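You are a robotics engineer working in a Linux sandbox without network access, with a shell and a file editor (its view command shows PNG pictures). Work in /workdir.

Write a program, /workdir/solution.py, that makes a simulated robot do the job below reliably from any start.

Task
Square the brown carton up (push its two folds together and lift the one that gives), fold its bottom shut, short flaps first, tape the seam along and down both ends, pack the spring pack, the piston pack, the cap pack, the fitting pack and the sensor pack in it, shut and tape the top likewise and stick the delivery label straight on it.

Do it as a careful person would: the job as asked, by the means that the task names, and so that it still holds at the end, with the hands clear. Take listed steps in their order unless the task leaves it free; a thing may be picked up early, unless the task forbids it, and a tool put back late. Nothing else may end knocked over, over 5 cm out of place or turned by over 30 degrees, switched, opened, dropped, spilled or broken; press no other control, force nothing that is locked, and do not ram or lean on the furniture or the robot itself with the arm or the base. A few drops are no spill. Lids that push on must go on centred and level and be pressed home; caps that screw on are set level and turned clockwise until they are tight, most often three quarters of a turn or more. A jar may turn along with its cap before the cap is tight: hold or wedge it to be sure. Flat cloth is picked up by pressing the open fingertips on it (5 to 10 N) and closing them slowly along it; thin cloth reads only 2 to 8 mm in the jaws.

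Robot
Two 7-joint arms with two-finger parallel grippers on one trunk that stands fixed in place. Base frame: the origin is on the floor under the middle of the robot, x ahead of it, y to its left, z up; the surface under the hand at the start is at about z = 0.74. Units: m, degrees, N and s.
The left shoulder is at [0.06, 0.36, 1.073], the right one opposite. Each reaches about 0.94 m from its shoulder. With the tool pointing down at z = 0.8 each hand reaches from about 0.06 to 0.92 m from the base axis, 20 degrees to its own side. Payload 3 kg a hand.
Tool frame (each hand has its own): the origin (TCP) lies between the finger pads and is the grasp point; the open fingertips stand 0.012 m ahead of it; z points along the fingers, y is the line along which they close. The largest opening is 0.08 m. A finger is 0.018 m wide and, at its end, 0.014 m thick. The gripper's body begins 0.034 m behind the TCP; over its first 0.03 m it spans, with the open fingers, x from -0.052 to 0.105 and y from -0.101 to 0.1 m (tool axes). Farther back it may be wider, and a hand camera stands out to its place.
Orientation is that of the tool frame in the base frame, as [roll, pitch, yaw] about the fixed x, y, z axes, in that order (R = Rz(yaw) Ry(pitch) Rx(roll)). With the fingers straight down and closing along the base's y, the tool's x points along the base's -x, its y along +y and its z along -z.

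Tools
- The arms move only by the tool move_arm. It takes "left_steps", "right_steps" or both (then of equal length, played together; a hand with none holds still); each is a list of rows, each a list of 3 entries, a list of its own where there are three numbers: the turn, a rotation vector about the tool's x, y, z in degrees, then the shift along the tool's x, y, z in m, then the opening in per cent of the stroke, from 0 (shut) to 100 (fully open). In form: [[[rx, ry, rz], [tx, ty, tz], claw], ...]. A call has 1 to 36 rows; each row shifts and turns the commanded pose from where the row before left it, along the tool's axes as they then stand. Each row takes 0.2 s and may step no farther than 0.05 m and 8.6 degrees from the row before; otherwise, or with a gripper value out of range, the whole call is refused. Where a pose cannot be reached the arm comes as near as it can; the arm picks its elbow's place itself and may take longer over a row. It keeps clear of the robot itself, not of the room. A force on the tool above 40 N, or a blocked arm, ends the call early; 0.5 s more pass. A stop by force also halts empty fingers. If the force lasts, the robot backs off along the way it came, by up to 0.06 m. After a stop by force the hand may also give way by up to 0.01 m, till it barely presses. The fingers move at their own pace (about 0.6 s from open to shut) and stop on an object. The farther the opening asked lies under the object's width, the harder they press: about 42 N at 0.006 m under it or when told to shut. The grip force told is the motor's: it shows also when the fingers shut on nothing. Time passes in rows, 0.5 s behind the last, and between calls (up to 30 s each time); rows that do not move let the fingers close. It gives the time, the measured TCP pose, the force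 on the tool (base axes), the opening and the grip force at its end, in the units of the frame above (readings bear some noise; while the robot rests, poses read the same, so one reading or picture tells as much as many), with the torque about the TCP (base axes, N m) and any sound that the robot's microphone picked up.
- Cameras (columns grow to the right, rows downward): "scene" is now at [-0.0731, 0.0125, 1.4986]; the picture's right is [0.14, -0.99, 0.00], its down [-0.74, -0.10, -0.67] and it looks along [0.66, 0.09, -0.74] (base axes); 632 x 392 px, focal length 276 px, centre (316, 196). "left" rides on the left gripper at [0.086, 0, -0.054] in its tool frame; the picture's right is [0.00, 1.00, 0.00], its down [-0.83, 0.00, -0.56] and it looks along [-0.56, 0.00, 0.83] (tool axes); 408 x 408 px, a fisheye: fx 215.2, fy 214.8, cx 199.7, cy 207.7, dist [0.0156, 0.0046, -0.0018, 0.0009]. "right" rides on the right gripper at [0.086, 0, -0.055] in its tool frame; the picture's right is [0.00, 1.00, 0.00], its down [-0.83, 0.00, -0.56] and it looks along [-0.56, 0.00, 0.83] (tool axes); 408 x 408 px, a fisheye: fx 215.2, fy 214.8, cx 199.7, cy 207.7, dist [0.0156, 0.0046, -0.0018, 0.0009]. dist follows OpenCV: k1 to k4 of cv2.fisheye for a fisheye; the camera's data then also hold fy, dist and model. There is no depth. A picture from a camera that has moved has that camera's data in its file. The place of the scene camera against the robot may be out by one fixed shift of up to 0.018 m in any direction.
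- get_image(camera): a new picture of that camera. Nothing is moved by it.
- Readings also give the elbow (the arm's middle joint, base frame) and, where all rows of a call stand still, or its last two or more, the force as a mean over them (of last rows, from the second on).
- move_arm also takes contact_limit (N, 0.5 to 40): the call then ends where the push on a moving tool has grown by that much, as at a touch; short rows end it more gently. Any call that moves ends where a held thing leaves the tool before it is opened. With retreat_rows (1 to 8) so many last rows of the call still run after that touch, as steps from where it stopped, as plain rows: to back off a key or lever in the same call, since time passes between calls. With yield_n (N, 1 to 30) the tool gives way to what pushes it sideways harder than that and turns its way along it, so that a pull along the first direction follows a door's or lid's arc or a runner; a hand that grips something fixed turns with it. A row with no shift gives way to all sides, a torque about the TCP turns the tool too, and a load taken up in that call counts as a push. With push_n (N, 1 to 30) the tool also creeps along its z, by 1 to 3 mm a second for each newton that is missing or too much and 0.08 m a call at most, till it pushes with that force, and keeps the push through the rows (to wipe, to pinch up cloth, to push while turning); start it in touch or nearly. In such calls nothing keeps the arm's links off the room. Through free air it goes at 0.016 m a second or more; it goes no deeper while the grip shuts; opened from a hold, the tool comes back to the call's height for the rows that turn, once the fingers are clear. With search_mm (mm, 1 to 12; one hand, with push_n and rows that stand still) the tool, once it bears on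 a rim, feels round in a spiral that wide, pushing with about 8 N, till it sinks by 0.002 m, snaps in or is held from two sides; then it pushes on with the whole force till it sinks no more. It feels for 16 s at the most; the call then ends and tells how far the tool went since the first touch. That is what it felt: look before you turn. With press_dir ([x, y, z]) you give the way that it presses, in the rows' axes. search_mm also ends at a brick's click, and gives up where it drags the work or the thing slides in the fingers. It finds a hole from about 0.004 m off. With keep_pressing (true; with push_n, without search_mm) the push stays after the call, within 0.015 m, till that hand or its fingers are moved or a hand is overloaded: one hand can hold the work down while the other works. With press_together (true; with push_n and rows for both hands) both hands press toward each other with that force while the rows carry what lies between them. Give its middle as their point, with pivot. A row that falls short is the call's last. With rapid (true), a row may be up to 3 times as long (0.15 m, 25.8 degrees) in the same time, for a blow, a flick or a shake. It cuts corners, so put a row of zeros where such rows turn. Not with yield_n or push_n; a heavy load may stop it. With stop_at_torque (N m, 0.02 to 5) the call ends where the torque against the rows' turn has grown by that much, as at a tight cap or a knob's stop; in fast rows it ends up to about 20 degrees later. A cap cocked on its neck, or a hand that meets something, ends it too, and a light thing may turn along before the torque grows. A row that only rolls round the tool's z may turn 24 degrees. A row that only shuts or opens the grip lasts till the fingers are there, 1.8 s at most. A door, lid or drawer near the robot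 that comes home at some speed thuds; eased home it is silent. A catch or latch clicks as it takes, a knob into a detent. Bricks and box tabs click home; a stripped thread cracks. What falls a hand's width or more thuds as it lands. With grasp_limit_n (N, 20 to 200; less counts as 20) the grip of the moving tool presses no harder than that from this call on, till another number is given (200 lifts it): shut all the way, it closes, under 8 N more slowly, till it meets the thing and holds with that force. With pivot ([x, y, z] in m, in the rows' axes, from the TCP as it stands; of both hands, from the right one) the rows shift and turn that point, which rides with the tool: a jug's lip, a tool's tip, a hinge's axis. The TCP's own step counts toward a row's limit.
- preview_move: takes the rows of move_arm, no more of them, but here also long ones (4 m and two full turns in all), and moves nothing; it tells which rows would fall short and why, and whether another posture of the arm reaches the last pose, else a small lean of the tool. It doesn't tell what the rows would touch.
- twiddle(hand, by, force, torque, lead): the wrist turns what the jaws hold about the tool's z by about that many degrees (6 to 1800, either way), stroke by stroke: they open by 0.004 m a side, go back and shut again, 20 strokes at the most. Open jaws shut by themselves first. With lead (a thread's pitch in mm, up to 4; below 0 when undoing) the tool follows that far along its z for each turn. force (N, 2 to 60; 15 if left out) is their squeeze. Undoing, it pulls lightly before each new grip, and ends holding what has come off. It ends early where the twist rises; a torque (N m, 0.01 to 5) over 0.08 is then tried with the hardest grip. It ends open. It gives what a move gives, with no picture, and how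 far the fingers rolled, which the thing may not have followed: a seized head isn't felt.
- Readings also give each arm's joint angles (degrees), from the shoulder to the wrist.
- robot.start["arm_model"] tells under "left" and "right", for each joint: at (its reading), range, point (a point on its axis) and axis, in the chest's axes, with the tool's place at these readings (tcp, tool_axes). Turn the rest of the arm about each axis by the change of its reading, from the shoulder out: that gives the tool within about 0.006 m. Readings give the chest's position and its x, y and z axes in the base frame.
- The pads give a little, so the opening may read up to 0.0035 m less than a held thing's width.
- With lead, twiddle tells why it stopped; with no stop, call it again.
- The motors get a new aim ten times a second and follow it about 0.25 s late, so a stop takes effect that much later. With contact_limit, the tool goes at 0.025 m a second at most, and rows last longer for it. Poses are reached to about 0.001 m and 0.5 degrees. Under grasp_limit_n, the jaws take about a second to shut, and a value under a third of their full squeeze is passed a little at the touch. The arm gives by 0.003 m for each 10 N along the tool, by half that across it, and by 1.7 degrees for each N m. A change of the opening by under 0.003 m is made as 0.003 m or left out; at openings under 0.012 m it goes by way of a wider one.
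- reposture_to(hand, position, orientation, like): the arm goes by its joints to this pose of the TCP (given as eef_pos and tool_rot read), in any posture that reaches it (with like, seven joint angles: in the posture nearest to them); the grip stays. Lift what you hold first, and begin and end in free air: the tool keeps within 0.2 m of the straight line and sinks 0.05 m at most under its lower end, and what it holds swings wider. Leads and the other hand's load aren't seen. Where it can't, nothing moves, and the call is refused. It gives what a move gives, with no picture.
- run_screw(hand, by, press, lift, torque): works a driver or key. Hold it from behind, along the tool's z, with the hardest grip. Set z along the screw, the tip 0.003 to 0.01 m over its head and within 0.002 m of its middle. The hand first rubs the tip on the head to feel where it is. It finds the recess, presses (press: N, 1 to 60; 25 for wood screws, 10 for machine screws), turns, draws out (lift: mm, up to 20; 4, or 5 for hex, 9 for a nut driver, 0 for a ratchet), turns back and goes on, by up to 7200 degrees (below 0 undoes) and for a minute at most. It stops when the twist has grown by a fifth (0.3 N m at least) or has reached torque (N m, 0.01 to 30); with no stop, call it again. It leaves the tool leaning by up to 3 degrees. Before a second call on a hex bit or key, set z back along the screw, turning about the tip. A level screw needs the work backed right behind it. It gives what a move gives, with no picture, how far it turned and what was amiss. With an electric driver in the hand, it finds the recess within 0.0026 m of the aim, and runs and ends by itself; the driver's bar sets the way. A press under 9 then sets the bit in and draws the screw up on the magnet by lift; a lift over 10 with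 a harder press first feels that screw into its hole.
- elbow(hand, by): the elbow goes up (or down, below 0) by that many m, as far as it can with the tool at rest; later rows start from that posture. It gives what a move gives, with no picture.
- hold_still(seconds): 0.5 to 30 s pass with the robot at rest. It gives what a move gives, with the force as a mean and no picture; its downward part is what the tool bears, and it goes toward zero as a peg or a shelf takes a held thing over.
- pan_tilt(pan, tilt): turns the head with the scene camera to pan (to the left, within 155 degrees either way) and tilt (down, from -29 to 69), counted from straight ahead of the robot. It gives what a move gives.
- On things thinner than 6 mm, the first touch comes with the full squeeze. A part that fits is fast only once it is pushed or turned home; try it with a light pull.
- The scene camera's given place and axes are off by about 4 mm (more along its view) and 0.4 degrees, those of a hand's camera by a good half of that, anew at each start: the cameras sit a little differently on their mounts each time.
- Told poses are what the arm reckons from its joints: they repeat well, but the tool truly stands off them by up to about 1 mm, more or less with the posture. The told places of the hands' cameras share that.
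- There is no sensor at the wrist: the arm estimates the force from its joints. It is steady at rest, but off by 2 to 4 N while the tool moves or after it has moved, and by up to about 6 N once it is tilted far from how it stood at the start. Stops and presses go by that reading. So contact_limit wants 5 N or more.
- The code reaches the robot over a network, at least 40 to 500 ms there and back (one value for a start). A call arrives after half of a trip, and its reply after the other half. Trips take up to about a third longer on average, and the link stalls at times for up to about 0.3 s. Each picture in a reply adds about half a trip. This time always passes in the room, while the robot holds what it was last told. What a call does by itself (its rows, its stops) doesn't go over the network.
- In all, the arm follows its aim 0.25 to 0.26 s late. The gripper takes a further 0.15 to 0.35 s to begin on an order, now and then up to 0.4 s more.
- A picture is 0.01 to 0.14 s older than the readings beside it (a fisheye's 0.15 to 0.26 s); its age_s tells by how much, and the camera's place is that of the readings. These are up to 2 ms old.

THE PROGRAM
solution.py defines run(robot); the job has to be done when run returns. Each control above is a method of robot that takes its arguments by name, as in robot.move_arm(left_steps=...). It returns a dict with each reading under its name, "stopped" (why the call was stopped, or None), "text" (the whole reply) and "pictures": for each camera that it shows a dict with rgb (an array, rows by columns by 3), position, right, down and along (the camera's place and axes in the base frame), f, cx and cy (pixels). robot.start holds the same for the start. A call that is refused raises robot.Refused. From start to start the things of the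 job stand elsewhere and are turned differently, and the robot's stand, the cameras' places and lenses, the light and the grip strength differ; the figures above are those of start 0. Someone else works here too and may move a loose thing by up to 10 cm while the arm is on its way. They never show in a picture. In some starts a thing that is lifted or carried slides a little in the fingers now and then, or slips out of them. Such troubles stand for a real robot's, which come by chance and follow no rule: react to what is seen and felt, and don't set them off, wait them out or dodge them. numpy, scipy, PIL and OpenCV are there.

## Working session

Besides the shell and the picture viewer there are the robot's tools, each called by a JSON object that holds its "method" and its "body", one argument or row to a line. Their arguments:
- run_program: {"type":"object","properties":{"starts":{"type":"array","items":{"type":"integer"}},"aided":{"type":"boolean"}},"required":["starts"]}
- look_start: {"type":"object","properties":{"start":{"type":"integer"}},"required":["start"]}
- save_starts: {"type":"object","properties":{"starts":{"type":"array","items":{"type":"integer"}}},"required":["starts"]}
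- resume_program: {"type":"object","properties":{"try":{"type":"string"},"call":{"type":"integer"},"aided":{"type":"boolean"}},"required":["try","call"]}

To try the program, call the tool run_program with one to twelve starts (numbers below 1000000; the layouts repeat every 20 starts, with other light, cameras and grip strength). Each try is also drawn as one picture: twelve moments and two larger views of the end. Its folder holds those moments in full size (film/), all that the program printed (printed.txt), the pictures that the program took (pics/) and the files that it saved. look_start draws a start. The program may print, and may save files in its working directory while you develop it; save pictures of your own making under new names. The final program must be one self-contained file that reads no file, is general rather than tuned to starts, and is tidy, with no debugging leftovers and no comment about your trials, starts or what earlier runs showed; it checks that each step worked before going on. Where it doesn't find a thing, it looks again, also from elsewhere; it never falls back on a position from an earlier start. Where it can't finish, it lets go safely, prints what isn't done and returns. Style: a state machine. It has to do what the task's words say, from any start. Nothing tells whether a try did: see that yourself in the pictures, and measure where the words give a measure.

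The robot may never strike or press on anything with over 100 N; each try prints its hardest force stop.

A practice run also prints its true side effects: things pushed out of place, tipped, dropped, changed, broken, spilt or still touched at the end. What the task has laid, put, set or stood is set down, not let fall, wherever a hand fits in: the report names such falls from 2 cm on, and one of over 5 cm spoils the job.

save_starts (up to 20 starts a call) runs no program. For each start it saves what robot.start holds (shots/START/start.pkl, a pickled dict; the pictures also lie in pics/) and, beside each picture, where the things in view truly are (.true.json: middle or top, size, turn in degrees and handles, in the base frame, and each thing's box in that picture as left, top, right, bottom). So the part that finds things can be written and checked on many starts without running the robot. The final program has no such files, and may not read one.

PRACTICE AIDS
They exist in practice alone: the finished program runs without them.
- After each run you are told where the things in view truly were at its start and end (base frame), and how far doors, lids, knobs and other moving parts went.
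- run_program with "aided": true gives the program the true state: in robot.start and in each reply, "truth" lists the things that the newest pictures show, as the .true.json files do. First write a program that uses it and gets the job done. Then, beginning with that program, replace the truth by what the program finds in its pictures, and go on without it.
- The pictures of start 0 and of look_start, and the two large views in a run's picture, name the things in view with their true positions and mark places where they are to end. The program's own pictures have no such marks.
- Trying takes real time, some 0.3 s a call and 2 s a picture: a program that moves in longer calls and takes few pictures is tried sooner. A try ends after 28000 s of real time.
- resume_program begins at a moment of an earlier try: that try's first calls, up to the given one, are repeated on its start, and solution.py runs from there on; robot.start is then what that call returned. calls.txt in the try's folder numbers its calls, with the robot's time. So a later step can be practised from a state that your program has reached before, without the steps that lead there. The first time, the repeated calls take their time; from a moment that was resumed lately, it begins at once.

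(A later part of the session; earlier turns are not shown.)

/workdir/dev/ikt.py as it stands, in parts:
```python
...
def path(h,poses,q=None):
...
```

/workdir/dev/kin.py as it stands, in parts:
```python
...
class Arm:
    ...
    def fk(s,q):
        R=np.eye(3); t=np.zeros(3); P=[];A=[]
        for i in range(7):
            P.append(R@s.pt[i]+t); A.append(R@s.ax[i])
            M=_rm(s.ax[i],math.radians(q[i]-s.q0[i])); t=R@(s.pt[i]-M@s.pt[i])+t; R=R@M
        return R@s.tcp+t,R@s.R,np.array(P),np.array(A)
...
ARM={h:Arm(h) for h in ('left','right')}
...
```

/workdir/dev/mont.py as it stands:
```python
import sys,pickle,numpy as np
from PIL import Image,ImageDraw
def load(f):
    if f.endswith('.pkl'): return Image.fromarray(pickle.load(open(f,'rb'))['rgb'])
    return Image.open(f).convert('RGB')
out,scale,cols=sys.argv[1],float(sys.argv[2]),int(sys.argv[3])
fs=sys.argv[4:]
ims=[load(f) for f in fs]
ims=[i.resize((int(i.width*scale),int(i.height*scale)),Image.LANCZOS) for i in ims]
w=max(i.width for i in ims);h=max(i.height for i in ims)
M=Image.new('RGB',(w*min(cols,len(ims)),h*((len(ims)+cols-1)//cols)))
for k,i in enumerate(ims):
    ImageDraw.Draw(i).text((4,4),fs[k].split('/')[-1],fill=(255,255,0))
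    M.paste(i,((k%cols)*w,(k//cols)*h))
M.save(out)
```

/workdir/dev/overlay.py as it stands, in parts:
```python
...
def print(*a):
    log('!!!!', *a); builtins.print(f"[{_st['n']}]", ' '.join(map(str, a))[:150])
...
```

{"method": "run_program", "body": {
  "starts": [4,7,11,13],
  "aided": true
}}

```text
start 4: the program ran to its end; ended at 252 s after 132 calls; force stops 0; side effects: none; picture: runs/054_start4/film.png
truly, at the start (base frame, m): brown carton middle [0.626, -0.078, 0.742], turned -83.0 degrees; spring pack middle [0.544, 0.136, 0.756], turned -92.0 degrees; brown carton inside top [0.581, -0.084, 0.823], turned -83.0 degrees; piston pack middle [0.558, 0.247, 0.755], turned -7.0 degrees; cap pack middle [0.678, 0.334, 0.761], turned -5.0 degrees; fitting pack middle [0.667, 0.191, 0.755], turned 125.0 degrees; sensor pack middle [0.8, 0.081, 0.758], turned -12.0 degrees; delivery label middle [0.804, 0.301, 0.815], turned -105.0 degrees; brown carton back wall middle [0.645, -0.237, 0.751], turned to 178.0 degrees (shut 90.0, open 0.0); brown carton back top flap middle [0.736, -0.226, 0.751], turned to 0.0 degrees (shut 90.0, open 0.0); brown carton back bottom flap middle [0.554, -0.248, 0.751], turned to 0.0 degrees (shut 90.0, open 0.0); brown carton front top flap middle [0.716, -0.067, 0.742], turned to 0.0 degrees (shut 90.0, open 0.0); brown carton left wall middle [0.621, -0.039, 0.748], turned to 2.0 degrees (shut 90.0, open 0.0); brown carton front bottom flap middle [0.535, -0.089, 0.742], turned to 0.0 degrees (shut 90.0, open 0.0); brown carton left top flap middle [0.708, -0.028, 0.748], turned to 0.0 degrees (shut 90.0, open 0.0); brown carton left bottom flap middle [0.534, -0.049, 0.748], turned to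 0.0 degrees (shut 90.0, open 0.0)
truly, at the end (base frame, m): brown carton middle [0.584, -0.255, 0.871], turned 0.0 degrees; spring pack middle [0.54, 0.349, 0.756], turned -92.0 degrees; brown carton inside top [0.583, -0.173, 0.916], turned 0.0 degrees; piston pack middle [0.558, 0.247, 0.755], turned -7.0 degrees; cap pack middle [0.678, 0.334, 0.761], turned -5.0 degrees; fitting pack middle [0.667, 0.191, 0.755], turned 125.0 degrees; sensor pack middle [0.8, 0.081, 0.758], turned -12.0 degrees; delivery label middle [0.804, 0.301, 0.815], turned -105.0 degrees; brown carton left bottom flap middle [0.465, -0.173, 0.959], turned to 0.0 degrees (shut 90.0, open 0.0); brown carton right bottom flap middle [0.71, -0.173, 0.959], turned to -0.7 degrees (shut 90.0, open 0.0); brown carton left wall middle [0.465, -0.173, 0.871], turned to 87.1 degrees (shut 90.0, open 0.0); brown carton front bottom flap middle [0.584, -0.282, 0.952], turned to -42.3 degrees (shut 90.0, open 0.0); brown carton back bottom flap middle [0.591, -0.064, 0.952], turned to -42.3 degrees (shut 90.0, open 0.0); brown carton right wall middle [0.709, -0.173, 0.871], turned to 87.1 degrees (shut 90.0, open 0.0); brown carton back wall middle [0.591, -0.091, 0.871], turned to 92.9 degrees (shut 90.0, open 0.0); brown carton left top flap middle [0.465, -0.173, 0.784], turned to 0.0 degrees (shut 90.0, open 0.0)
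truly, parts that move: brown carton back wall turns from 90 (shut) to 0 (open) degrees: 178 at the start, 47 to 178 on the way, 92.9 at the end; brown carton back top flap turns from 90 (shut) to 0 (open) degrees: 0 at the start, -0.4 to 0.6 on the way, -0.4 at the end; brown carton back bottom flap turns from 90 (shut) to 0 (open) degrees: 0 at the start, -90.8 to 8.6 on the way, -42.3 at the end; brown carton front top flap turns from 90 (shut) to 0 (open) degrees: 0 at the start, -0.1 to 0.6 on the way, 0.6 at the end; brown carton left wall turns from 90 (shut) to 0 (open) degrees: 2 at the start, 2 to 133 on the way, 87.1 at the end; brown carton front bottom flap turns from 90 (shut) to 0 (open) degrees: 0 at the start, -90.2 to 0.1 on the way, -42.3 at the end; brown carton left top flap turns from 90 (shut) to 0 (open) degrees: 0 at the start, 0 to 0 on the way, 0 at the end; brown carton left bottom flap turns from 90 (shut) to 0 (open) degrees: 0 at the start, 0 to 0 on the way, 0 at the end
[76] Trouble in state splay: a hand did not get to its pose
[123] Trouble in state shut: a hand did not get to its pose
[132] HALT a hand did not get to its pose
[132] halted
[132] real 500 s

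start 7: the program ran to its end; ended at 222 s after 123 calls; force stops 3, the hardest at 48 N; side effects: none; picture: runs/054_start7/film.png
truly, at the start (base frame, m): brown carton middle [0.519, -0.173, 0.742], turned -81.0 degrees; spring pack middle [0.492, 0.226, 0.756], turned 97.0 degrees; brown carton inside top [0.475, -0.18, 0.823], turned -81.0 degrees; piston pack middle [0.405, 0.262, 0.755], turned 132.0 degrees; cap pack middle [0.534, 0.122, 0.761], turned -80.0 degrees; fitting pack middle [0.506, 0.011, 0.755], turned 79.0 degrees; sensor pack middle [0.62, 0.006, 0.758], turned -10.0 degrees; delivery label middle [0.655, 0.17, 0.815], turned -121.0 degrees; label feeder middle [0.677, 0.156, 0.777], turned -121.0 degrees; brown carton left wall middle [0.512, -0.134, 0.748], turned to 2.0 degrees (shut 90.0, open 0.0); brown carton left bottom flap middle [0.426, -0.147, 0.748], turned to 0.0 degrees (shut 90.0, open 0.0); brown carton front bottom flap middle [0.428, -0.188, 0.742], turned to 0.0 degrees (shut 90.0, open 0.0); brown carton back wall middle [0.544, -0.331, 0.751], turned to 178.0 degrees (shut 90.0, open 0.0); brown carton back bottom flap middle [0.454, -0.346, 0.751], turned to 0.0 degrees (shut 90.0, open 0.0); brown carton left top flap middle [0.599, -0.12, 0.748], turned to 0.0 degrees (shut 90.0, open 0.0); brown carton front top flap middle [0.609, -0.159, 0.742], turned to 0.0 degrees (shut 90.0, open 0.0)
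truly, at the end (base frame, m): brown carton middle [0.533, -0.031, 0.742], turned -85.0 degrees; spring pack middle [0.492, 0.226, 0.756], turned 97.0 degrees; brown carton inside top [0.489, -0.035, 0.823], turned -85.0 degrees; piston pack middle [0.405, 0.262, 0.755], turned 132.0 degrees; cap pack middle [0.499, 0.332, 0.761], turned -80.0 degrees; fitting pack middle [0.42, 0.114, 0.755], turned 82.0 degrees; sensor pack middle [0.603, 0.29, 0.758], turned -12.0 degrees; delivery label middle [0.655, 0.17, 0.815], turned -121.0 degrees; brown carton left wall middle [0.528, 0.023, 0.789], turned to 32.8 degrees (shut 90.0, open 0.0); brown carton right wall middle [0.55, -0.218, 0.785], turned to 32.8 degrees (shut 90.0, open 0.0); brown carton back wall middle [0.545, -0.165, 0.832], turned to 147.2 degrees (shut 90.0, open 0.0); brown carton left bottom flap middle [0.441, 0.015, 0.789], turned to 0.1 degrees (shut 90.0, open 0.0); brown carton left top flap middle [0.615, 0.03, 0.788], turned to 1.4 degrees (shut 90.0, open 0.0); brown carton right bottom flap middle [0.463, -0.226, 0.785], turned to -0.0 degrees (shut 90.0, open 0.0); brown carton right top flap middle [0.637, -0.21, 0.785], turned to -0.0 degrees (shut 90.0, open 0.0); brown carton back bottom flap middle [0.454, -0.173, 0.832], turned to 0.0 degrees (shut 90.0, open 0.0)
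truly, parts that move: brown carton left wall turns from 90 (shut) to 0 (open) degrees: 2 at the start, 2 to 93.5 on the way, 32.8 at the end; brown carton left bottom flap turns from 90 (shut) to 0 (open) degrees: 0 at the start, 0 to 0.1 on the way, 0.1 at the end; brown carton front bottom flap turns from 90 (shut) to 0 (open) degrees: 0 at the start, 0 to 0.1 on the way, 0 at the end; brown carton back wall turns from 90 (shut) to 0 (open) degrees: 178 at the start, 86.5 to 178 on the way, 147.2 at the end; brown carton back bottom flap turns from 90 (shut) to 0 (open) degrees: 0 at the start, 0 to 0 on the way, 0 at the end; brown carton left top flap turns from 90 (shut) to 0 (open) degrees: 0 at the start, 0 to 4.8 on the way, 1.4 at the end; brown carton front top flap turns from 90 (shut) to 0 (open) degrees: 0 at the start, 0 to 0.1 on the way, 0.1 at the end; brown carton back top flap turns from 90 (shut) to 0 (open) degrees: 0 at the start, 0 to 0 on the way, 0 at the end
[107] Trouble in state square: stopped in row 13 (right hand): the force on the tool passed its limit at 48 N (the readings are from after the stop); the co
[115] Trouble in state square: stopped in row 15 (left hand): the force on the tool passed its limit at 40 N (the readings are from after the stop); the com
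[123] HALT stopped in row 15 (left hand): the force on the tool passed its limit at 40 N (the readings are from after the stop); the commanded pose is now t
[123] halted
[123] real 399 s

start 11: the program ran to its end; ended at 242 s after 125 calls; force stops 0; side effects: none; picture: runs/054_start11/film.png
truly, at the start (base frame, m): brown carton middle [0.645, -0.217, 0.742], turned -78.0 degrees; spring pack middle [0.521, -0.013, 0.756], turned 171.0 degrees; brown carton inside top [0.601, -0.226, 0.823], turned -78.0 degrees; piston pack middle [0.497, 0.163, 0.755], turned 98.0 degrees; cap pack middle [0.623, 0.024, 0.761], turned -65.0 degrees; fitting pack middle [0.819, -0.119, 0.755], turned -100.0 degrees; sensor pack middle [0.644, 0.116, 0.758], turned 93.0 degrees; delivery label middle [0.772, 0.035, 0.815], turned -90.0 degrees; brown carton front bottom flap middle [0.555, -0.236, 0.742], turned to 0.0 degrees (shut 90.0, open 0.0); brown carton back bottom flap middle [0.589, -0.392, 0.751], turned to 0.0 degrees (shut 90.0, open 0.0); brown carton left bottom flap middle [0.551, -0.195, 0.748], turned to 0.0 degrees (shut 90.0, open 0.0); brown carton back wall middle [0.678, -0.373, 0.751], turned to 178.0 degrees (shut 90.0, open 0.0); brown carton left wall middle [0.636, -0.177, 0.748], turned to 2.0 degrees (shut 90.0, open 0.0); brown carton left top flap middle [0.722, -0.159, 0.748], turned to 0.0 degrees (shut 90.0, open 0.0); brown carton front top flap middle [0.734, -0.197, 0.742], turned to 0.0 degrees (shut 90.0, open 0.0); brown carton back top flap middle [0.767, -0.354, 0.751], turned to 0.0 degrees (shut 90.0, open 0.0)
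truly, at the end (base frame, m): brown carton middle [0.557, -0.26, 0.871], turned 0.0 degrees; spring pack middle [0.519, 0.071, 0.756], turned 169.0 degrees; brown carton inside top [0.557, -0.178, 0.916], turned 0.0 degrees; piston pack middle [0.497, 0.163, 0.755], turned 98.0 degrees; cap pack middle [0.578, 0.21, 0.761], turned -66.0 degrees; fitting pack middle [0.794, -0.14, 0.755], turned -100.0 degrees; sensor pack middle [0.644, 0.116, 0.758], turned 93.0 degrees; delivery label middle [0.772, 0.035, 0.815], turned -90.0 degrees; brown carton front bottom flap middle [0.557, -0.26, 0.963], turned to 0.0 degrees (shut 90.0, open 0.0); brown carton back bottom flap middle [0.61, -0.106, 0.963], turned to 0.0 degrees (shut 90.0, open 0.0); brown carton left bottom flap middle [0.462, -0.182, 0.959], turned to 0.0 degrees (shut 90.0, open 0.0); brown carton right bottom flap middle [0.705, -0.184, 0.959], turned to -0.0 degrees (shut 90.0, open 0.0); brown carton back wall middle [0.61, -0.106, 0.871], turned to 109.3 degrees (shut 90.0, open 0.0); brown carton left wall middle [0.462, -0.182, 0.871], turned to 70.7 degrees (shut 90.0, open 0.0); brown carton right wall middle [0.705, -0.184, 0.871], turned to 70.7 degrees (shut 90.0, open 0.0); brown carton front top flap middle [0.557, -0.26, 0.78], turned to 0.2 degrees (shut 90.0, open 0.0)
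truly, parts that move: brown carton front bottom flap turns from 90 (shut) to 0 (open) degrees: 0 at the start, 0 to 0 on the way, 0 at the end; brown carton back bottom flap turns from 90 (shut) to 0 (open) degrees: 0 at the start, -2.4 to 0.5 on the way, 0 at the end; brown carton left bottom flap turns from 90 (shut) to 0 (open) degrees: 0 at the start, 0 to 0 on the way, 0 at the end; brown carton back wall turns from 90 (shut) to 0 (open) degrees: 178 at the start, 48 to 178 on the way, 109.3 at the end; brown carton left wall turns from 90 (shut) to 0 (open) degrees: 2 at the start, 2 to 132.1 on the way, 70.7 at the end; brown carton left top flap turns from 90 (shut) to 0 (open) degrees: 0 at the start, 0 to 0 on the way, 0 at the end; brown carton front top flap turns from 90 (shut) to 0 (open) degrees: 0 at the start, 0 to 0.2 on the way, 0.2 at the end; brown carton back top flap turns from 90 (shut) to 0 (open) degrees: 0 at the start, 0 to 0 on the way, -0 at the end
[109] Trouble in state splay: stopped in row 15 (left hand): the arm was blocked (arm near the other arm); the commanded pose is now the measured one
[117] Trouble in state splay: stopped in row 15 (left hand): the arm was blocked (arm near the other arm); the commanded pose is now the measured one
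[125] HALT stopped in row 15 (left hand): the arm was blocked (arm near the other arm); the commanded pose is now the measured one
[125] halted
[125] real 425 s

start 13: the program ran to its end; ended at 183 s after 96 calls; force stops 0; side effects: none; picture: runs/054_start13/film.png
truly, at the start (base frame, m): brown carton middle [0.536, -0.172, 0.742], turned -85.0 degrees; spring pack middle [0.488, 0.286, 0.756], turned 34.0 degrees; brown carton inside top [0.492, -0.176, 0.823], turned -85.0 degrees; piston pack middle [0.543, 0.091, 0.755], turned 63.0 degrees; cap pack middle [0.629, 0.245, 0.761], turned 54.0 degrees; fitting pack middle [0.634, 0.141, 0.755], turned 30.0 degrees; sensor pack middle [0.735, 0.003, 0.758], turned -82.0 degrees; delivery label middle [0.75, 0.157, 0.815], turned -95.0 degrees; brown carton left wall middle [0.532, -0.132, 0.748], turned to 2.0 degrees (shut 90.0, open 0.0); brown carton left bottom flap middle [0.445, -0.141, 0.748], turned to 0.0 degrees (shut 90.0, open 0.0); brown carton front bottom flap middle [0.445, -0.181, 0.742], turned to 0.0 degrees (shut 90.0, open 0.0); brown carton left top flap middle [0.62, -0.124, 0.748], turned to 0.0 degrees (shut 90.0, open 0.0); brown carton back wall middle [0.552, -0.331, 0.751], turned to 178.0 degrees (shut 90.0, open 0.0); brown carton back bottom flap middle [0.461, -0.34, 0.751], turned to 0.0 degrees (shut 90.0, open 0.0); brown carton front top flap middle [0.627, -0.163, 0.742], turned to 0.0 degrees (shut 90.0, open 0.0); label feeder middle [0.775, 0.155, 0.777], turned -95.0 degrees
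truly, at the end (base frame, m): brown carton middle [0.559, -0.26, 0.871], turned 0.0 degrees; spring pack middle [0.488, 0.286, 0.756], turned 34.0 degrees; brown carton inside top [0.558, -0.178, 0.916], turned 0.0 degrees; piston pack middle [0.543, 0.091, 0.755], turned 63.0 degrees; cap pack middle [0.595, 0.245, 0.761], turned 54.0 degrees; fitting pack middle [0.634, 0.141, 0.755], turned 30.0 degrees; sensor pack middle [0.519, 0.188, 0.758], turned -82.0 degrees; delivery label middle [0.75, 0.157, 0.815], turned -95.0 degrees; brown carton back bottom flap middle [0.608, -0.104, 0.963], turned to -0.1 degrees (shut 90.0, open 0.0); brown carton front bottom flap middle [0.559, -0.26, 0.963], turned to 0.1 degrees (shut 90.0, open 0.0); brown carton left bottom flap middle [0.461, -0.182, 0.959], turned to 0.0 degrees (shut 90.0, open 0.0); brown carton right bottom flap middle [0.705, -0.182, 0.959], turned to -0.0 degrees (shut 90.0, open 0.0); brown carton back wall middle [0.608, -0.104, 0.871], turned to 108.1 degrees (shut 90.0, open 0.0); brown carton left wall middle [0.461, -0.182, 0.871], turned to 71.9 degrees (shut 90.0, open 0.0); brown carton right wall middle [0.705, -0.182, 0.871], turned to 71.9 degrees (shut 90.0, open 0.0); brown carton back top flap middle [0.608, -0.104, 0.78], turned to -0.2 degrees (shut 90.0, open 0.0)
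truly, parts that move: brown carton left wall turns from 90 (shut) to 0 (open) degrees: 2 at the start, 2 to 132.8 on the way, 71.9 at the end; brown carton left bottom flap turns from 90 (shut) to 0 (open) degrees: 0 at the start, 0 to 0 on the way, 0 at the end; brown carton front bottom flap turns from 90 (shut) to 0 (open) degrees: 0 at the start, 0 to 0.1 on the way, 0.1 at the end; brown carton left top flap turns from 90 (shut) to 0 (open) degrees: 0 at the start, 0 to 0 on the way, 0 at the end; brown carton back wall turns from 90 (shut) to 0 (open) degrees: 178 at the start, 47.2 to 178 on the way, 108.1 at the end; brown carton back bottom flap turns from 90 (shut) to 0 (open) degrees: 0 at the start, -2.5 to 0 on the way, -0.1 at the end; brown carton front top flap turns from 90 (shut) to 0 (open) degrees: 0 at the start, 0 to 0.3 on the way, 0.3 at the end; brown carton back top flap turns from 90 (shut) to 0 (open) degrees: 0 at the start, -0.2 to 0 on the way, -0.2 at the end
[78] Trouble in state splay: stopped in row 15 (left hand): the arm was blocked (arm near the other arm); the commanded pose is now the measured one
[87] Trouble in state splay: stopped in row 15 (left hand): the arm was blocked (arm near the other arm); the commanded pose is now the measured one
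[96] HALT stopped in row 15 (left hand): the arm was blocked (arm near the other arm); the commanded pose is now the measured one
[96] halted
[96] real 345 s
```

```bash
cd /workdir; ./lg 054_start4 33 125 | cut -c1-330; ./lg 054_start13 56 80
```

```text
# /workdir/runs/054_start4
 SEE carton (594,-45)y3.3 (2.0) q0.98
35 61s go_alone>go_both:1502 L(500,260,1100) R(598,-124,791)
36 62s press:1503 R(598,-124,776)
37 63s press:1503 R(598,-124,765) miss12/0 STOP row 1 (right hand): touch
38 64s press:1503 R(599,-124,765)F(-1,-1,6) miss3/0
39 66s :1504 R(592,-115,765)F(3,-2,6) miss4/0 C=(588,-37,742)y-88
==== align (call 39, real 125 s)
40 70s see_carton>go_both:1495 L(519,117,1099) R(520,-186,1099)
 SEE carton (591,-39)y2.3 (1.4) q1.00
==== crack (call 43, real 135 s)
44 73s go_both:1516 L(586,97,778) R(603,-335,780)
45 74s :1517 L(586,97,754) R(603,-335,756)
46 76s :1520 L(588,102,754)F(-2,25,5) miss11/1 R(603,-315,756)F(2,-29,0) miss13/1 q(20,34,-13,125,18,22,-99) C=(588,-27,742)y-88
47 78s :1520 L(588,102,754)F(-1,26,4) miss11/1 R(603,-314,768)F(2,-26,0) miss13/1 q(22,33,-15,126,18,23,-100) C_left_wall=6 C_back_wall=174
48 85s :1520 L(587,90,754) R(603,-330,785) C=(587,-40,742)y-88 C_left_wall=11 C_back_wall=169
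49 86s :1520 L(587,90,754) R(604,-336,778)
50 87s :1521 L(586,96,754)
==== align (call 50, real 167 s)
51 90s see_carton>go_both:1495 L(513,109,1099) R(526,-194,1100)
 SEE carton (589,-41)y2.3 (10.8) q0.95
==== square (call 54, real 175 s)
55 94s go_both:1531 L(584,96,780) miss2/0 R(598,-298,809)
56 96s :1532 L(583,88,754) R(599,-282,784)
57 103s :1534 L(582,130,754)F(-2,7,4) R(593,-130,908)F(1,-6,4) miss5/0 C=(587,-47,742)y-88 C_left_wall=92 C_back_wall=88
58 107s :1537 L(500,260,1099) C=(586,-42,742)y-88
59 111s :1542 R(589,-51,870)F(1,2,4) C=(587,-64,742)y-88 C_back_wall=47 C_left_wall=133
60 114s :1543 R(592,-132,970) C=(586,-53,742)y-88 C_back_wall=112 C_left_wall=68
==== align (call 60, real 218 s)
61 117s see_carton>go_both:1495 L(513,83,1098) R(526,-222,1098)
     C_right_wall=68
 SEE carton (589,-52)y2.3 (68.3) q0.88
==== stand (call 64, real 226 s)
65 124s go_alone>go_both:1551 L(433,-118,894)F(3,2,-2) R(500,-500,1101)
66 126s :1552 L(483,-117,894)F(4,2,-2)
67 127s grip>jaws:1553 L(483,-116,894)F(4,2,-2) o3.0/42N
68 133s :1558 L(620,-95,1000) o3.2/42N C=(569,-249,885)y0t87 C_back_B=-3 C_back_wall=108 C_right_wall=72 C_left_wall=72
69 135s :1559 L(620,-95,980) o3.2/42N C=(569,-252,873)y0t90 
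70 136s jaws:1560 L(620,-95,980) C=(568,-251,871)y0t90
==== splay (call 70, real 262 s)
71 140s see_carton>go_both:1567 L(519,-18,1100) R(519,-322,1099)
 SEE carton (600,-172)y-2.4 (73.9,10.0,0.0,0.4) q0.77
75 146s go_both:1574 L(652,-112,1052) miss22/3 q(44,51,-9,44,0,90,34) R(540,-249,1032) {'left hand out of reach, approached as far as the arm can': 'row 14 (row 14: the arm would meet the other arm; short by 0.008 m and 3.0 degrees)'}
!!!! Trouble in state splay: a hand did not get to its pose
77 148s release:1330 L(652,-112,1052) R(540,-249,1032)
78 151s go_both:1330 L(502,261,1100) miss2/1 R(499,-500,1100)
==== splay (call 78, real 287 s)
79 154s see_carton>go_both:1567 L(536,-17,1099) R(523,-322,1099)
80 155s reposture_to see_carton>ease:1567 R(523,-322,1099)
 SEE carton (598,-171)y-2.9 (74.9,10.8,-4.2,2.5) q0.76
84 162s go_both:1574 L(655,-114,1032) miss2/1 R(539,-255,1032)
85 163s :1575 L(655,-106,983) miss2/1 R(539,-251,982)
86 164s grip>jaws:1576 L(655,-106,983) miss2/1 o3.2/42N R(539,-251,982) o3.0/42N C=(565,-249,871)y-3t89 C_front_B=-3 C_back_B=9
87 166s :1578 L(624,-87,983) o3.2/42N R(556,-252,982) o3.0/42N C=(581,-252,872)y-1t90 C_back_B=-1 C_back_wall=92 C_right_wall=88 C_left_wall=88
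88 170s :1580 L(625,-29,922) miss2/1 o3.2/42N R(556,-311,922)F(1,-2,3) miss2/1 o3.0/42N C=(583,-252,871)y-1t90 C_front_B=-90 C_back_B=-91
89 179s hold_still wait:1582
90 181s :1583 L(624,-47,966)F(-1,4,0) o3.2/42N R(556,-292,966) o3.0/42N C_front_B=-43 C_back_B=-43
91 183s jaws:1585 L(624,-48,965) R(556,-291,965)
92 184s :1587 L(624,-8,1009) R(556,-331,1010)
93 187s see_carton>go_both:1588 L(519,-14,1098) miss4/1 R(519,-321,1099)
94 188s reposture_to see_carton>ease:1588 R(518,-321,1099)
 SEE carton (582,-168)y-1.1 (86.4,16.7,10.8,0.4) q0.75
==== splay (call 97, real 373 s)
98 192s see_carton>go_both:1567 L(514,-15,1098) R(509,-319,1098)
99 193s reposture_to see_carton>ease:1567 R(509,-319,1098)
 SEE carton (586,-168)y-0.5 (90.0,-51.7,-43.3,1.7) q0.72
103 199s go_both:1574 L(622,-1,989) R(550,-324,1001)
104 200s :1575 L(621,-41,958) R(551,-289,965)
105 202s grip>jaws:1576 L(621,-41,958) o3.2/42N R(551,-289,964) o3.0/42N C=(580,-251,872)y-1t90 C_back_B=-52
106 204s :1578 L(624,-88,982) o3.2/42N R(557,-252,982) o3.0/42N C=(586,-253,874)y0t91 C_front_B=-2 C_back_B=1
107 208s :1580 L(624,-30,922)F(-2,4,4) miss2/0 o3.2/42N R(556,-310,922)F(-0,-2,3) o3.0/42N C=(585,-254,871)y0t90 C_front_B=-90 C_back_B=-90
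108 217s hold_still wait:1582
109 220s :1583 L(624,-49,966) o3.2/42N R(556,-291,966) o3.0/42N C_front_B=-42 C_back_B=-42
110 222s jaws:1585 L(623,-49,966) R(556,-291,966)
111 223s :1587 L(624,-10,1009) R(555,-331,1010)
112 226s see_carton>go_both:1588 L(518,-20,1098) miss2/0 R(519,-322,1099)
113 227s reposture_to see_carton>ease:1588 R(519,-322,1099)
 SEE carton (590,-171)y-0.3 (89.5,-52.3,-42.4,0.9) q0.72
==== shut (call 116, real 460 s)
117 230s see_carton>go_both:1598 L(520,-18,1099) R(518,-322,1099)
118 231s reposture_to see_carton>ease:1598 R(518,-322,1099)
 SEE carton (590,-171)y-0.3 (89.5,-49.0,-42.4,0.9) q0.71
122 236s go_both:1603 L(458,-138,1040) miss67/15 q(29,12,24,114,-19,42,51) R(697,-198,1053) miss82/12 q(33,17,-21,102,11,55,-4) {'left hand out of reach, approached as far as the arm can': 'row 11 (row 11: the arm would meet the other arm; short by 0.009 m and
!!!! Trouble in state shut: a hand did not get to its pose
124 237s release:1330 L(458,-137,1040) R(697,-197,1053)
125 240s go_both:1330 L(501,260,1100) R(499,-500,1098) miss2/0
==== shut (call 125, real 481 s)
# /workdir/runs/054_start13
56 95s go_both:1531 L(573,-2,779) R(593,-396,811)
57 97s :1532 L(574,-10,754) R(592,-381,786) C=(583,-139,742)y-87
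58 104s :1534 L(573,31,755)F(-0,6,4) miss4/1 R(585,-229,909)F(0,-6,5) miss4/0 C=(583,-144,742)y-87 C_left_wall=91 C_back_wall=89
59 108s :1537 L(499,261,1100)
60 112s :1542 R(580,-151,870) C=(582,-162,742)y-88 C_back_wall=47 C_left_wall=133
61 115s :1543 R(584,-231,970) C=(582,-150,742)y-88 C_back_wall=112 C_left_wall=68
==== align (call 61, real 223 s)
62 118s see_carton>go_both:1495 L(502,-18,1098) R(518,-322,1099)
     C_right_wall=68
 SEE carton (580,-152)y2.3 (68.2) q0.93
==== stand (call 65, real 232 s)
66 124s go_alone>go_both:1551 L(425,-218,895) R(500,-500,1100)
67 125s :1552 L(475,-216,894)
68 127s grip>jaws:1553 L(475,-216,894) o3.2/22N
69 134s :1558 L(610,-104,1000) o3.2/22N C=(557,-257,882)y0t87 C_back_B=-2 C_back_wall=108 C_right_wall=72 C_left_wall=72
70 135s :1559 L(610,-104,982)F(1,1,4) miss3/0 o3.2/22N C=(559,-260,871)y0t90 
71 138s jaws:1560 L(610,-104,982) miss3/0
==== splay (call 71, real 271 s)
72 141s see_carton>go_both:1567 L(509,-28,1099) R(509,-333,1099)
73 146s reposture_to see_carton>ease:1567 L(509,-28,1099)
 SEE carton (574,-180)y2.1 (78.9,11.7,10.8,0.0) q0.82
77 154s go_both:1574 L(603,-105,1057) miss36/13 q(36,33,8,73,-10,76,37) R(524,-257,1058) miss31/12 q(51,-15,-35,135,-16,57,13) STOP row 15 (left hand): the arm was blocked (arm near the other arm); the commanded pose is now the mea {'right hand out of reach, a
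!!!! Trouble in state splay: row 15 (left hand): the arm was blocked (arm near the other arm)
79 155s release:1330 L(602,-106,1059) miss2/0 R(524,-257,1058)
80 158s go_both:1330 L(500,260,1100) R(500,-500,1101)
==== splay (call 80, real 306 s)
```

```bash
cd /workdir && ./lg 054_start7 86 116; grep -E "^(7[0-6]|12[0-3]) " runs/054_start4/log.txt | grep -E "reach|q\(" | cut -c1-700
```

```text
# /workdir/runs/054_start7
86 145s :1504 R(560,-170,765)F(-1,-1,6) miss3/0 C=(549,-88,742)y-82
==== align (call 86, real 263 s)
87 149s see_carton>go_both:1495 L(457,50,1098) R(498,-251,1098)
 SEE carton (549,-95)y8.0 (1.4) q0.99
==== crack (call 90, real 275 s)
91 153s go_both:1516 L(530,40,778) R(592,-387,780)
92 154s :1517 L(530,39,753) R(592,-388,755) miss2/0
93 156s :1520 L(530,45,753)F(-5,26,7) miss11/1 R(589,-368,757)F(6,-30,1) miss13/1 q(6,32,-5,129,7,19,-103) C=(549,-82,742)y-82
94 158s :1520 L(531,45,753)F(-4,26,6) miss11/1 R(589,-366,769)F(7,-28,1) miss13/1 q(6,30,-6,130,6,20,-103) C_left_wall=7 C_back_wall=173
95 166s :1520 L(531,33,753) R(591,-383,786) miss2/0 C=(550,-94,742)y-82 C_left_wall=12 C_back_wall=168
96 167s :1520 L(531,33,753) R(592,-389,778) miss2/0
97 168s :1521 L(530,39,753)
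==== align (call 97, real 312 s)
98 170s see_carton>go_both:1495 L(457,47,1099) R(500,-256,1099)
 SEE carton (550,-100)y7.7 (11.4) q0.98
==== square (call 101, real 321 s)
102 176s go_both:1531 L(531,36,780) R(584,-353,812)
103 177s :1532 L(532,29,754) R(582,-338,787) C=(550,-99,742)y-82
104 184s :1534 L(528,68,755)F(-1,8,2) R(562,-187,908)F(2,-5,6) miss4/0 C=(552,-109,742)y-82 C_left_wall=94 C_back_wall=86
105 189s :1537 L(501,259,1100) C=(539,-33,742)y-82 C_back_wall=115 C_left_wall=65 C_left_T=2
106 192s :1542 R(553,-112,908) miss38/6 q(17,13,8,129,23,35,-1) STOP row 13 (right hand): the force on the tool passed its limit at 48 N (the readings are from after th C=(537,-31,742)y-83 fitting=(420,113,755)y81 C_back_wall=88 C_left_wall=92 C_left_T=5
!!!! Trouble in state square: row 13 (right hand): the force on the tool passed its limit at 48 N (the readings are from after the stop)
108 193s release:1330 L(501,259,1100) R(555,-120,936) C=(536,-30,756)y-84t7 C_back_wall=99 C_left_wall=81 C_left_T=3
109 196s go_both:1330 L(500,259,1101) R(501,-499,1103) miss3/0 C=(533,-31,742)y-85 C_left_wall=33 C_back_wall=147
==== align (call 109, real 363 s)
110 200s see_carton>go_both:1495 L(459,41,1099) R(500,-261,1098)
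     C_right_wall=33
 SEE carton (532,-34)y5.0 (33.0) q0.96
==== square (call 113, real 372 s)
114 207s go_both:1531 L(519,106,780) R(552,-267,867)F(4,-2,-0) STOP row 15 (left hand): the force on the tool passed its limit at 40 N (the readings are from after the
!!!! Trouble in state square: row 15 (left hand): the force on the tool passed its limit at 40 N (the readings are from after the stop)
116 209s release:1330 L(519,106,810) R(553,-274,896)
75 146s  go_both:1574 L(652,-112,1052) miss22/3 q(44,51,-9,44,0,90,34) R(540,-249,1032) {'left hand out of reach, approached as far as the arm can': 'row 14 (row 14: the arm would meet the other arm; short by 0.008 m and 3.0 degrees)'} 
122 236s  go_both:1603 L(458,-138,1040) miss67/15 q(29,12,24,114,-19,42,51) R(697,-198,1053) miss82/12 q(33,17,-21,102,11,55,-4) {'left hand out of reach, approached as far as the arm can': 'row 11 (row 11: the arm would meet the other arm; short by 0.009 m and 3.0 degrees)'} 
```

```bash
cd /workdir && cat dev/kin.py; grep -E "^77 " runs/054_start13/log.txt | cut -c1-600;  grep -E "^10[89] " runs/054_start11/log.txt | cut -c1-600; python3 dev/mont.py /tmp/a.jpg 0.8 1 runs/054_start4/f074_carton.jpg runs/054_start4/f096*_carton.jpg runs/054_start4/f097_carton.jpg 2>&1 | tail -1; ls runs/054_start4/*.jpg
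```

```text
import pickle, math, numpy as np
from scipy.spatial.transform import Rotation as Rot
_s=pickle.load(open('/workdir/shots/0/start.pkl','rb'))
CH=np.array([0,0,1.073])
def _rm(a,t):
    K=np.array([[0,-a[2],a[1]],[a[2],0,-a[0]],[-a[1],a[0],0]]); return np.eye(3)+math.sin(t)*K+(1-math.cos(t))*K@K
class Arm:
    def __init__(s,h):
        m=_s['arm_model'][h]; s.h=h
        s.q0=np.array(m['at']); s.lo,s.hi=np.array(m['range']).T
        s.pt=np.array(m['point'])+CH; s.ax=np.array(m['axis']); s.ax/=np.linalg.norm(s.ax,axis=1)[:,None]
        s.tcp=np.array(m['tcp'])+CH; s.R=Rot.from_matrix(np.array(m['tool_axes']).T).as_matrix()
    def fk(s,q):
        R=np.eye(3); t=np.zeros(3); P=[];A=[]
        for i in range(7):
            P.append(R@s.pt[i]+t); A.append(R@s.ax[i])
            M=_rm(s.ax[i],math.radians(q[i]-s.q0[i])); t=R@(s.pt[i]-M@s.pt[i])+t; R=R@M
        return R@s.tcp+t,R@s.R,np.array(P),np.array(A)
    def ik(s,p,R,q,it=60,pref=None,w=0.0):
        q=np.array(q,float)
        for _ in range(it):
            p1,R1,P,A=s.fk(q)
            e=np.r_[p-p1,0.3*Rot.from_matrix(R@R1.T).as_rotvec()]
            J=np.vstack([np.cross(A,p1-P).T,0.3*A.T])
            n=np.linalg.norm(e)
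            if n<2e-4 and not w: break
            if n>0.08: e*=0.08/n
            free=np.ones(7,bool)
            for k in range(3):
                Jf=J*free; Ji=Jf.T@np.linalg.inv(Jf@Jf.T+1e-4*np.eye(6)); d=np.degrees(Ji@e)
                if w:
                    mid=(s.lo+s.hi)/2; x=(q-mid)/((s.hi-s.lo)/2)
                    g=-20*x**7*w+(0 if pref is None else 0.1*w*(pref-q))
                    d+=((np.eye(7)-Ji@Jf)@(g*free))
                bad=((q+d<s.lo+1)&(d<0))|((q+d>s.hi-1)&(d>0))
                if not (bad&free).any(): break
                free&=~bad
            q=np.clip(q+d*free,s.lo+1,s.hi-1)
        p1,R1,P,A=s.fk(q)
        return q,np.linalg.norm(p-p1)+0.3*Rot.from_matrix(R@R1.T).magnitude()
    def margin(s,q): return np.minimum(q-s.lo,s.hi-q).min()
    def solutions(s,p,R,n=30,seed=0):
        rng=np.random.default_rng(seed); out=[]
        for i in range(n):
            q=s.q0+rng.normal(size=7)*[40,25,40,20,60,40,90] if i else s.q0
            q,e=s.ik(p,R,np.clip(q,s.lo+5,s.hi-5),40)
            if e>2e-3: continue
            q,e=s.ik(p,R,q,30,w=1); q,e=s.ik(p,R,q)
            if e<1e-3 and all(np.abs(q-o).max()>25 for o in out): out.append(q)
        return sorted(out,key=lambda q:-s.margin(q))
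    def follow(s,poses,q,w=0.5,name=''):
        """continue from q through the poses; prints worst error, margin, lowest elbow and wrist"""
        p0,R0,_,_=s.fk(q); worst=0; mg=99; le=lw=9; Q=[]
        for t in poses:
            p,R=t[0],t[1]
            rv=Rot.from_matrix(R0.T@R).as_rotvec(); k=max(1,math.ceil(np.linalg.norm(p-p0)/0.04),math.ceil(np.degrees(np.linalg.norm(rv))/8))
            for j in range(1,k+1):
                pp=p0+(p-p0)*j/k; RR=R0@Rot.from_rotvec(rv*j/k).as_matrix()
                q,e=s.ik(pp,RR,q,3,w=w); q,e=s.ik(pp,RR,q,15)
                P=s.fk(q)[2]; worst=max(worst,e); mg=min(mg,s.margin(q)); le=min(le,P[3,2]); lw=min(lw,P[4,2])
            p0,R0=p,R; Q.append(q)
        if name: print('%-28s %s err %.4f margin %3.0f elbow z %.2f wrist z %.2f q'%(name,s.h[0],worst,mg,le,lw),np.round(q).astype(int))
        return q,worst,mg,Q
ARM={h:Arm(h) for h in ('left','right')}
def V(*a): return np.array(a, float)
def unit(v): v=np.asarray(v,float); return v/np.linalg.norm(v)
def rot(axis, deg): return Rot.from_rotvec(unit(axis)*math.radians(deg)).as_matrix()
X,Y,Z=np.eye(3)
def frame(z, x):
    z=unit(z); x=unit(np.asarray(x,float)-z*np.dot(x,z)); return np.column_stack([x,np.cross(z,x),z])
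def sd(t): return math.sin(math.radians(t))
def cd(t): return math.cos(math.radians(t))
77 154s  go_both:1574 L(603,-105,1057) miss36/13 q(36,33,8,73,-10,76,37) R(524,-257,1058) miss31/12 q(51,-15,-35,135,-16,57,13) STOP stopped in row 15 (left hand): the arm was blocked (arm near the other arm); the commanded pose is now the mea {'right hand out of reach, approached as far as the arm can': 'row 15 (row 15: the arm would meet the other arm; short by 0.004 m and 3.0 degrees)'} 
108 209s  go_both:1574 L(641,-118,1052) miss22/3 q(34,50,16,47,-18,91,44) R(525,-259,1035) miss5/3 STOP stopped in row 15 (left hand): the arm was blocked (arm near the other arm); the commanded pose is now the mea 
109 -1s get_image scene :1954 
FileNotFoundError: [Errno 2] No such file or directory: 'runs/054_start4/f096*_carton.jpg'
runs/054_start4/f008_survey.jpg
runs/054_start4/f011_pack.jpg
runs/054_start4/f021_pack.jpg
runs/054_start4/f025_carton.jpg
runs/054_start4/f034_carton.jpg
runs/054_start4/f043_carton.jpg
runs/054_start4/f054_carton.jpg
runs/054_start4/f064_carton.jpg
runs/054_start4/f074_carton.jpg
runs/054_start4/f076_trouble.jpg
runs/054_start4/f083_carton.jpg
runs/054_start4/f097_carton.jpg
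runs/054_start4/f102_carton.jpg
runs/054_start4/f116_carton.jpg
runs/054_start4/f121_carton.jpg
runs/054_start4/f123_trouble.jpg
runs/054_start4/f130_carton.jpg
runs/054_start4/f132_trouble.jpg
```

```bash
cd /workdir && python3 dev/mont.py /tmp/a.jpg 1 1 runs/054_start4/f074_carton.jpg runs/054_start4/f097_carton.jpg
cat > dev/armgap.py <<'E'
import sys; sys.path.insert(0,'/workdir/dev')
from kin import *
def pts(h,q):
    p,R,P,A=ARM[h].fk(np.array(q,float))
    z=R[:,2]
    chain=[P[1],P[2],P[3],P[4],P[6],p-.107*z,p-.05*z]
    return chain
names=['upper','elb','fore','w56','l7','hand']
def gaps(ql,qr):
    a,b=pts('left',ql),pts('right',qr); out=[]
    for i in range(6):
        for j in range(6):
            A=np.linspace(a[i],a[i+1],20); B=np.linspace(b[j],b[j+1],20)
            out.append((round(float(np.linalg.norm(A[:,None]-B[None],axis=2).min()),3),names[i],names[j]))
    return sorted(out)[:6]
if __name__=='__main__':
    print(np.round(ARM['left'].pt,3),np.round(ARM['left'].tcp,3))
    for ql,qr in (((29,12,24,114,-19,42,51),(33,17,-21,102,11,55,-4)),((36,33,8,73,-10,76,37),(51,-15,-35,135,-16,57,13))):
        print(gaps(ql,qr)); print(np.round(pts('left',ql),3).tolist()); print(np.round(pts('right',qr),3).tolist())
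E
python3 dev/armgap.py
```

```text
[[ 0.06   0.36   1.073]
 [ 0.06   0.36   1.073]
 [-0.005  0.366  1.382]
 [ 0.074  0.35   1.399]
 [ 0.437  0.281  1.266]
 [ 0.437  0.281  1.266]
 [ 0.523  0.266  1.159]] [0.523 0.266 1.059]
[(0.189, 'hand', 'fore'), (0.189, 'l7', 'fore'), (0.193, 'w56', 'fore'), (0.21, 'hand', 'w56'), (0.21, 'l7', 'w56'), (0.212, 'w56', 'w56')]
[[0.06, 0.36, 1.073], [0.117, 0.328, 1.382], [0.166, 0.263, 1.366], [0.376, -0.032, 1.214], [0.438, -0.122, 1.13], [0.437, -0.122, 1.137], [0.451, -0.128, 1.082]]
[[0.06, -0.36, 1.073], [0.137, -0.31, 1.375], [0.215, -0.294, 1.353], [0.586, -0.221, 1.246], [0.685, -0.202, 1.151], [0.685, -0.202, 1.158], [0.691, -0.198, 1.102]]
[(0.158, 'hand', 'hand'), (0.158, 'hand', 'l7'), (0.158, 'l7', 'hand'), (0.158, 'l7', 'l7'), (0.159, 'hand', 'w56'), (0.159, 'l7', 'w56')]
[[0.06, 0.36, 1.073], [0.199, 0.259, 1.338], [0.248, 0.209, 1.294], [0.535, -0.058, 1.269], [0.601, -0.111, 1.16], [0.601, -0.112, 1.166], [0.603, -0.107, 1.11]]
[[0.06, -0.36, 1.073], [0.009, -0.424, 1.378], [0.086, -0.403, 1.396], [0.432, -0.276, 1.26], [0.517, -0.246, 1.154], [0.517, -0.245, 1.161], [0.519, -0.25, 1.104]]
```

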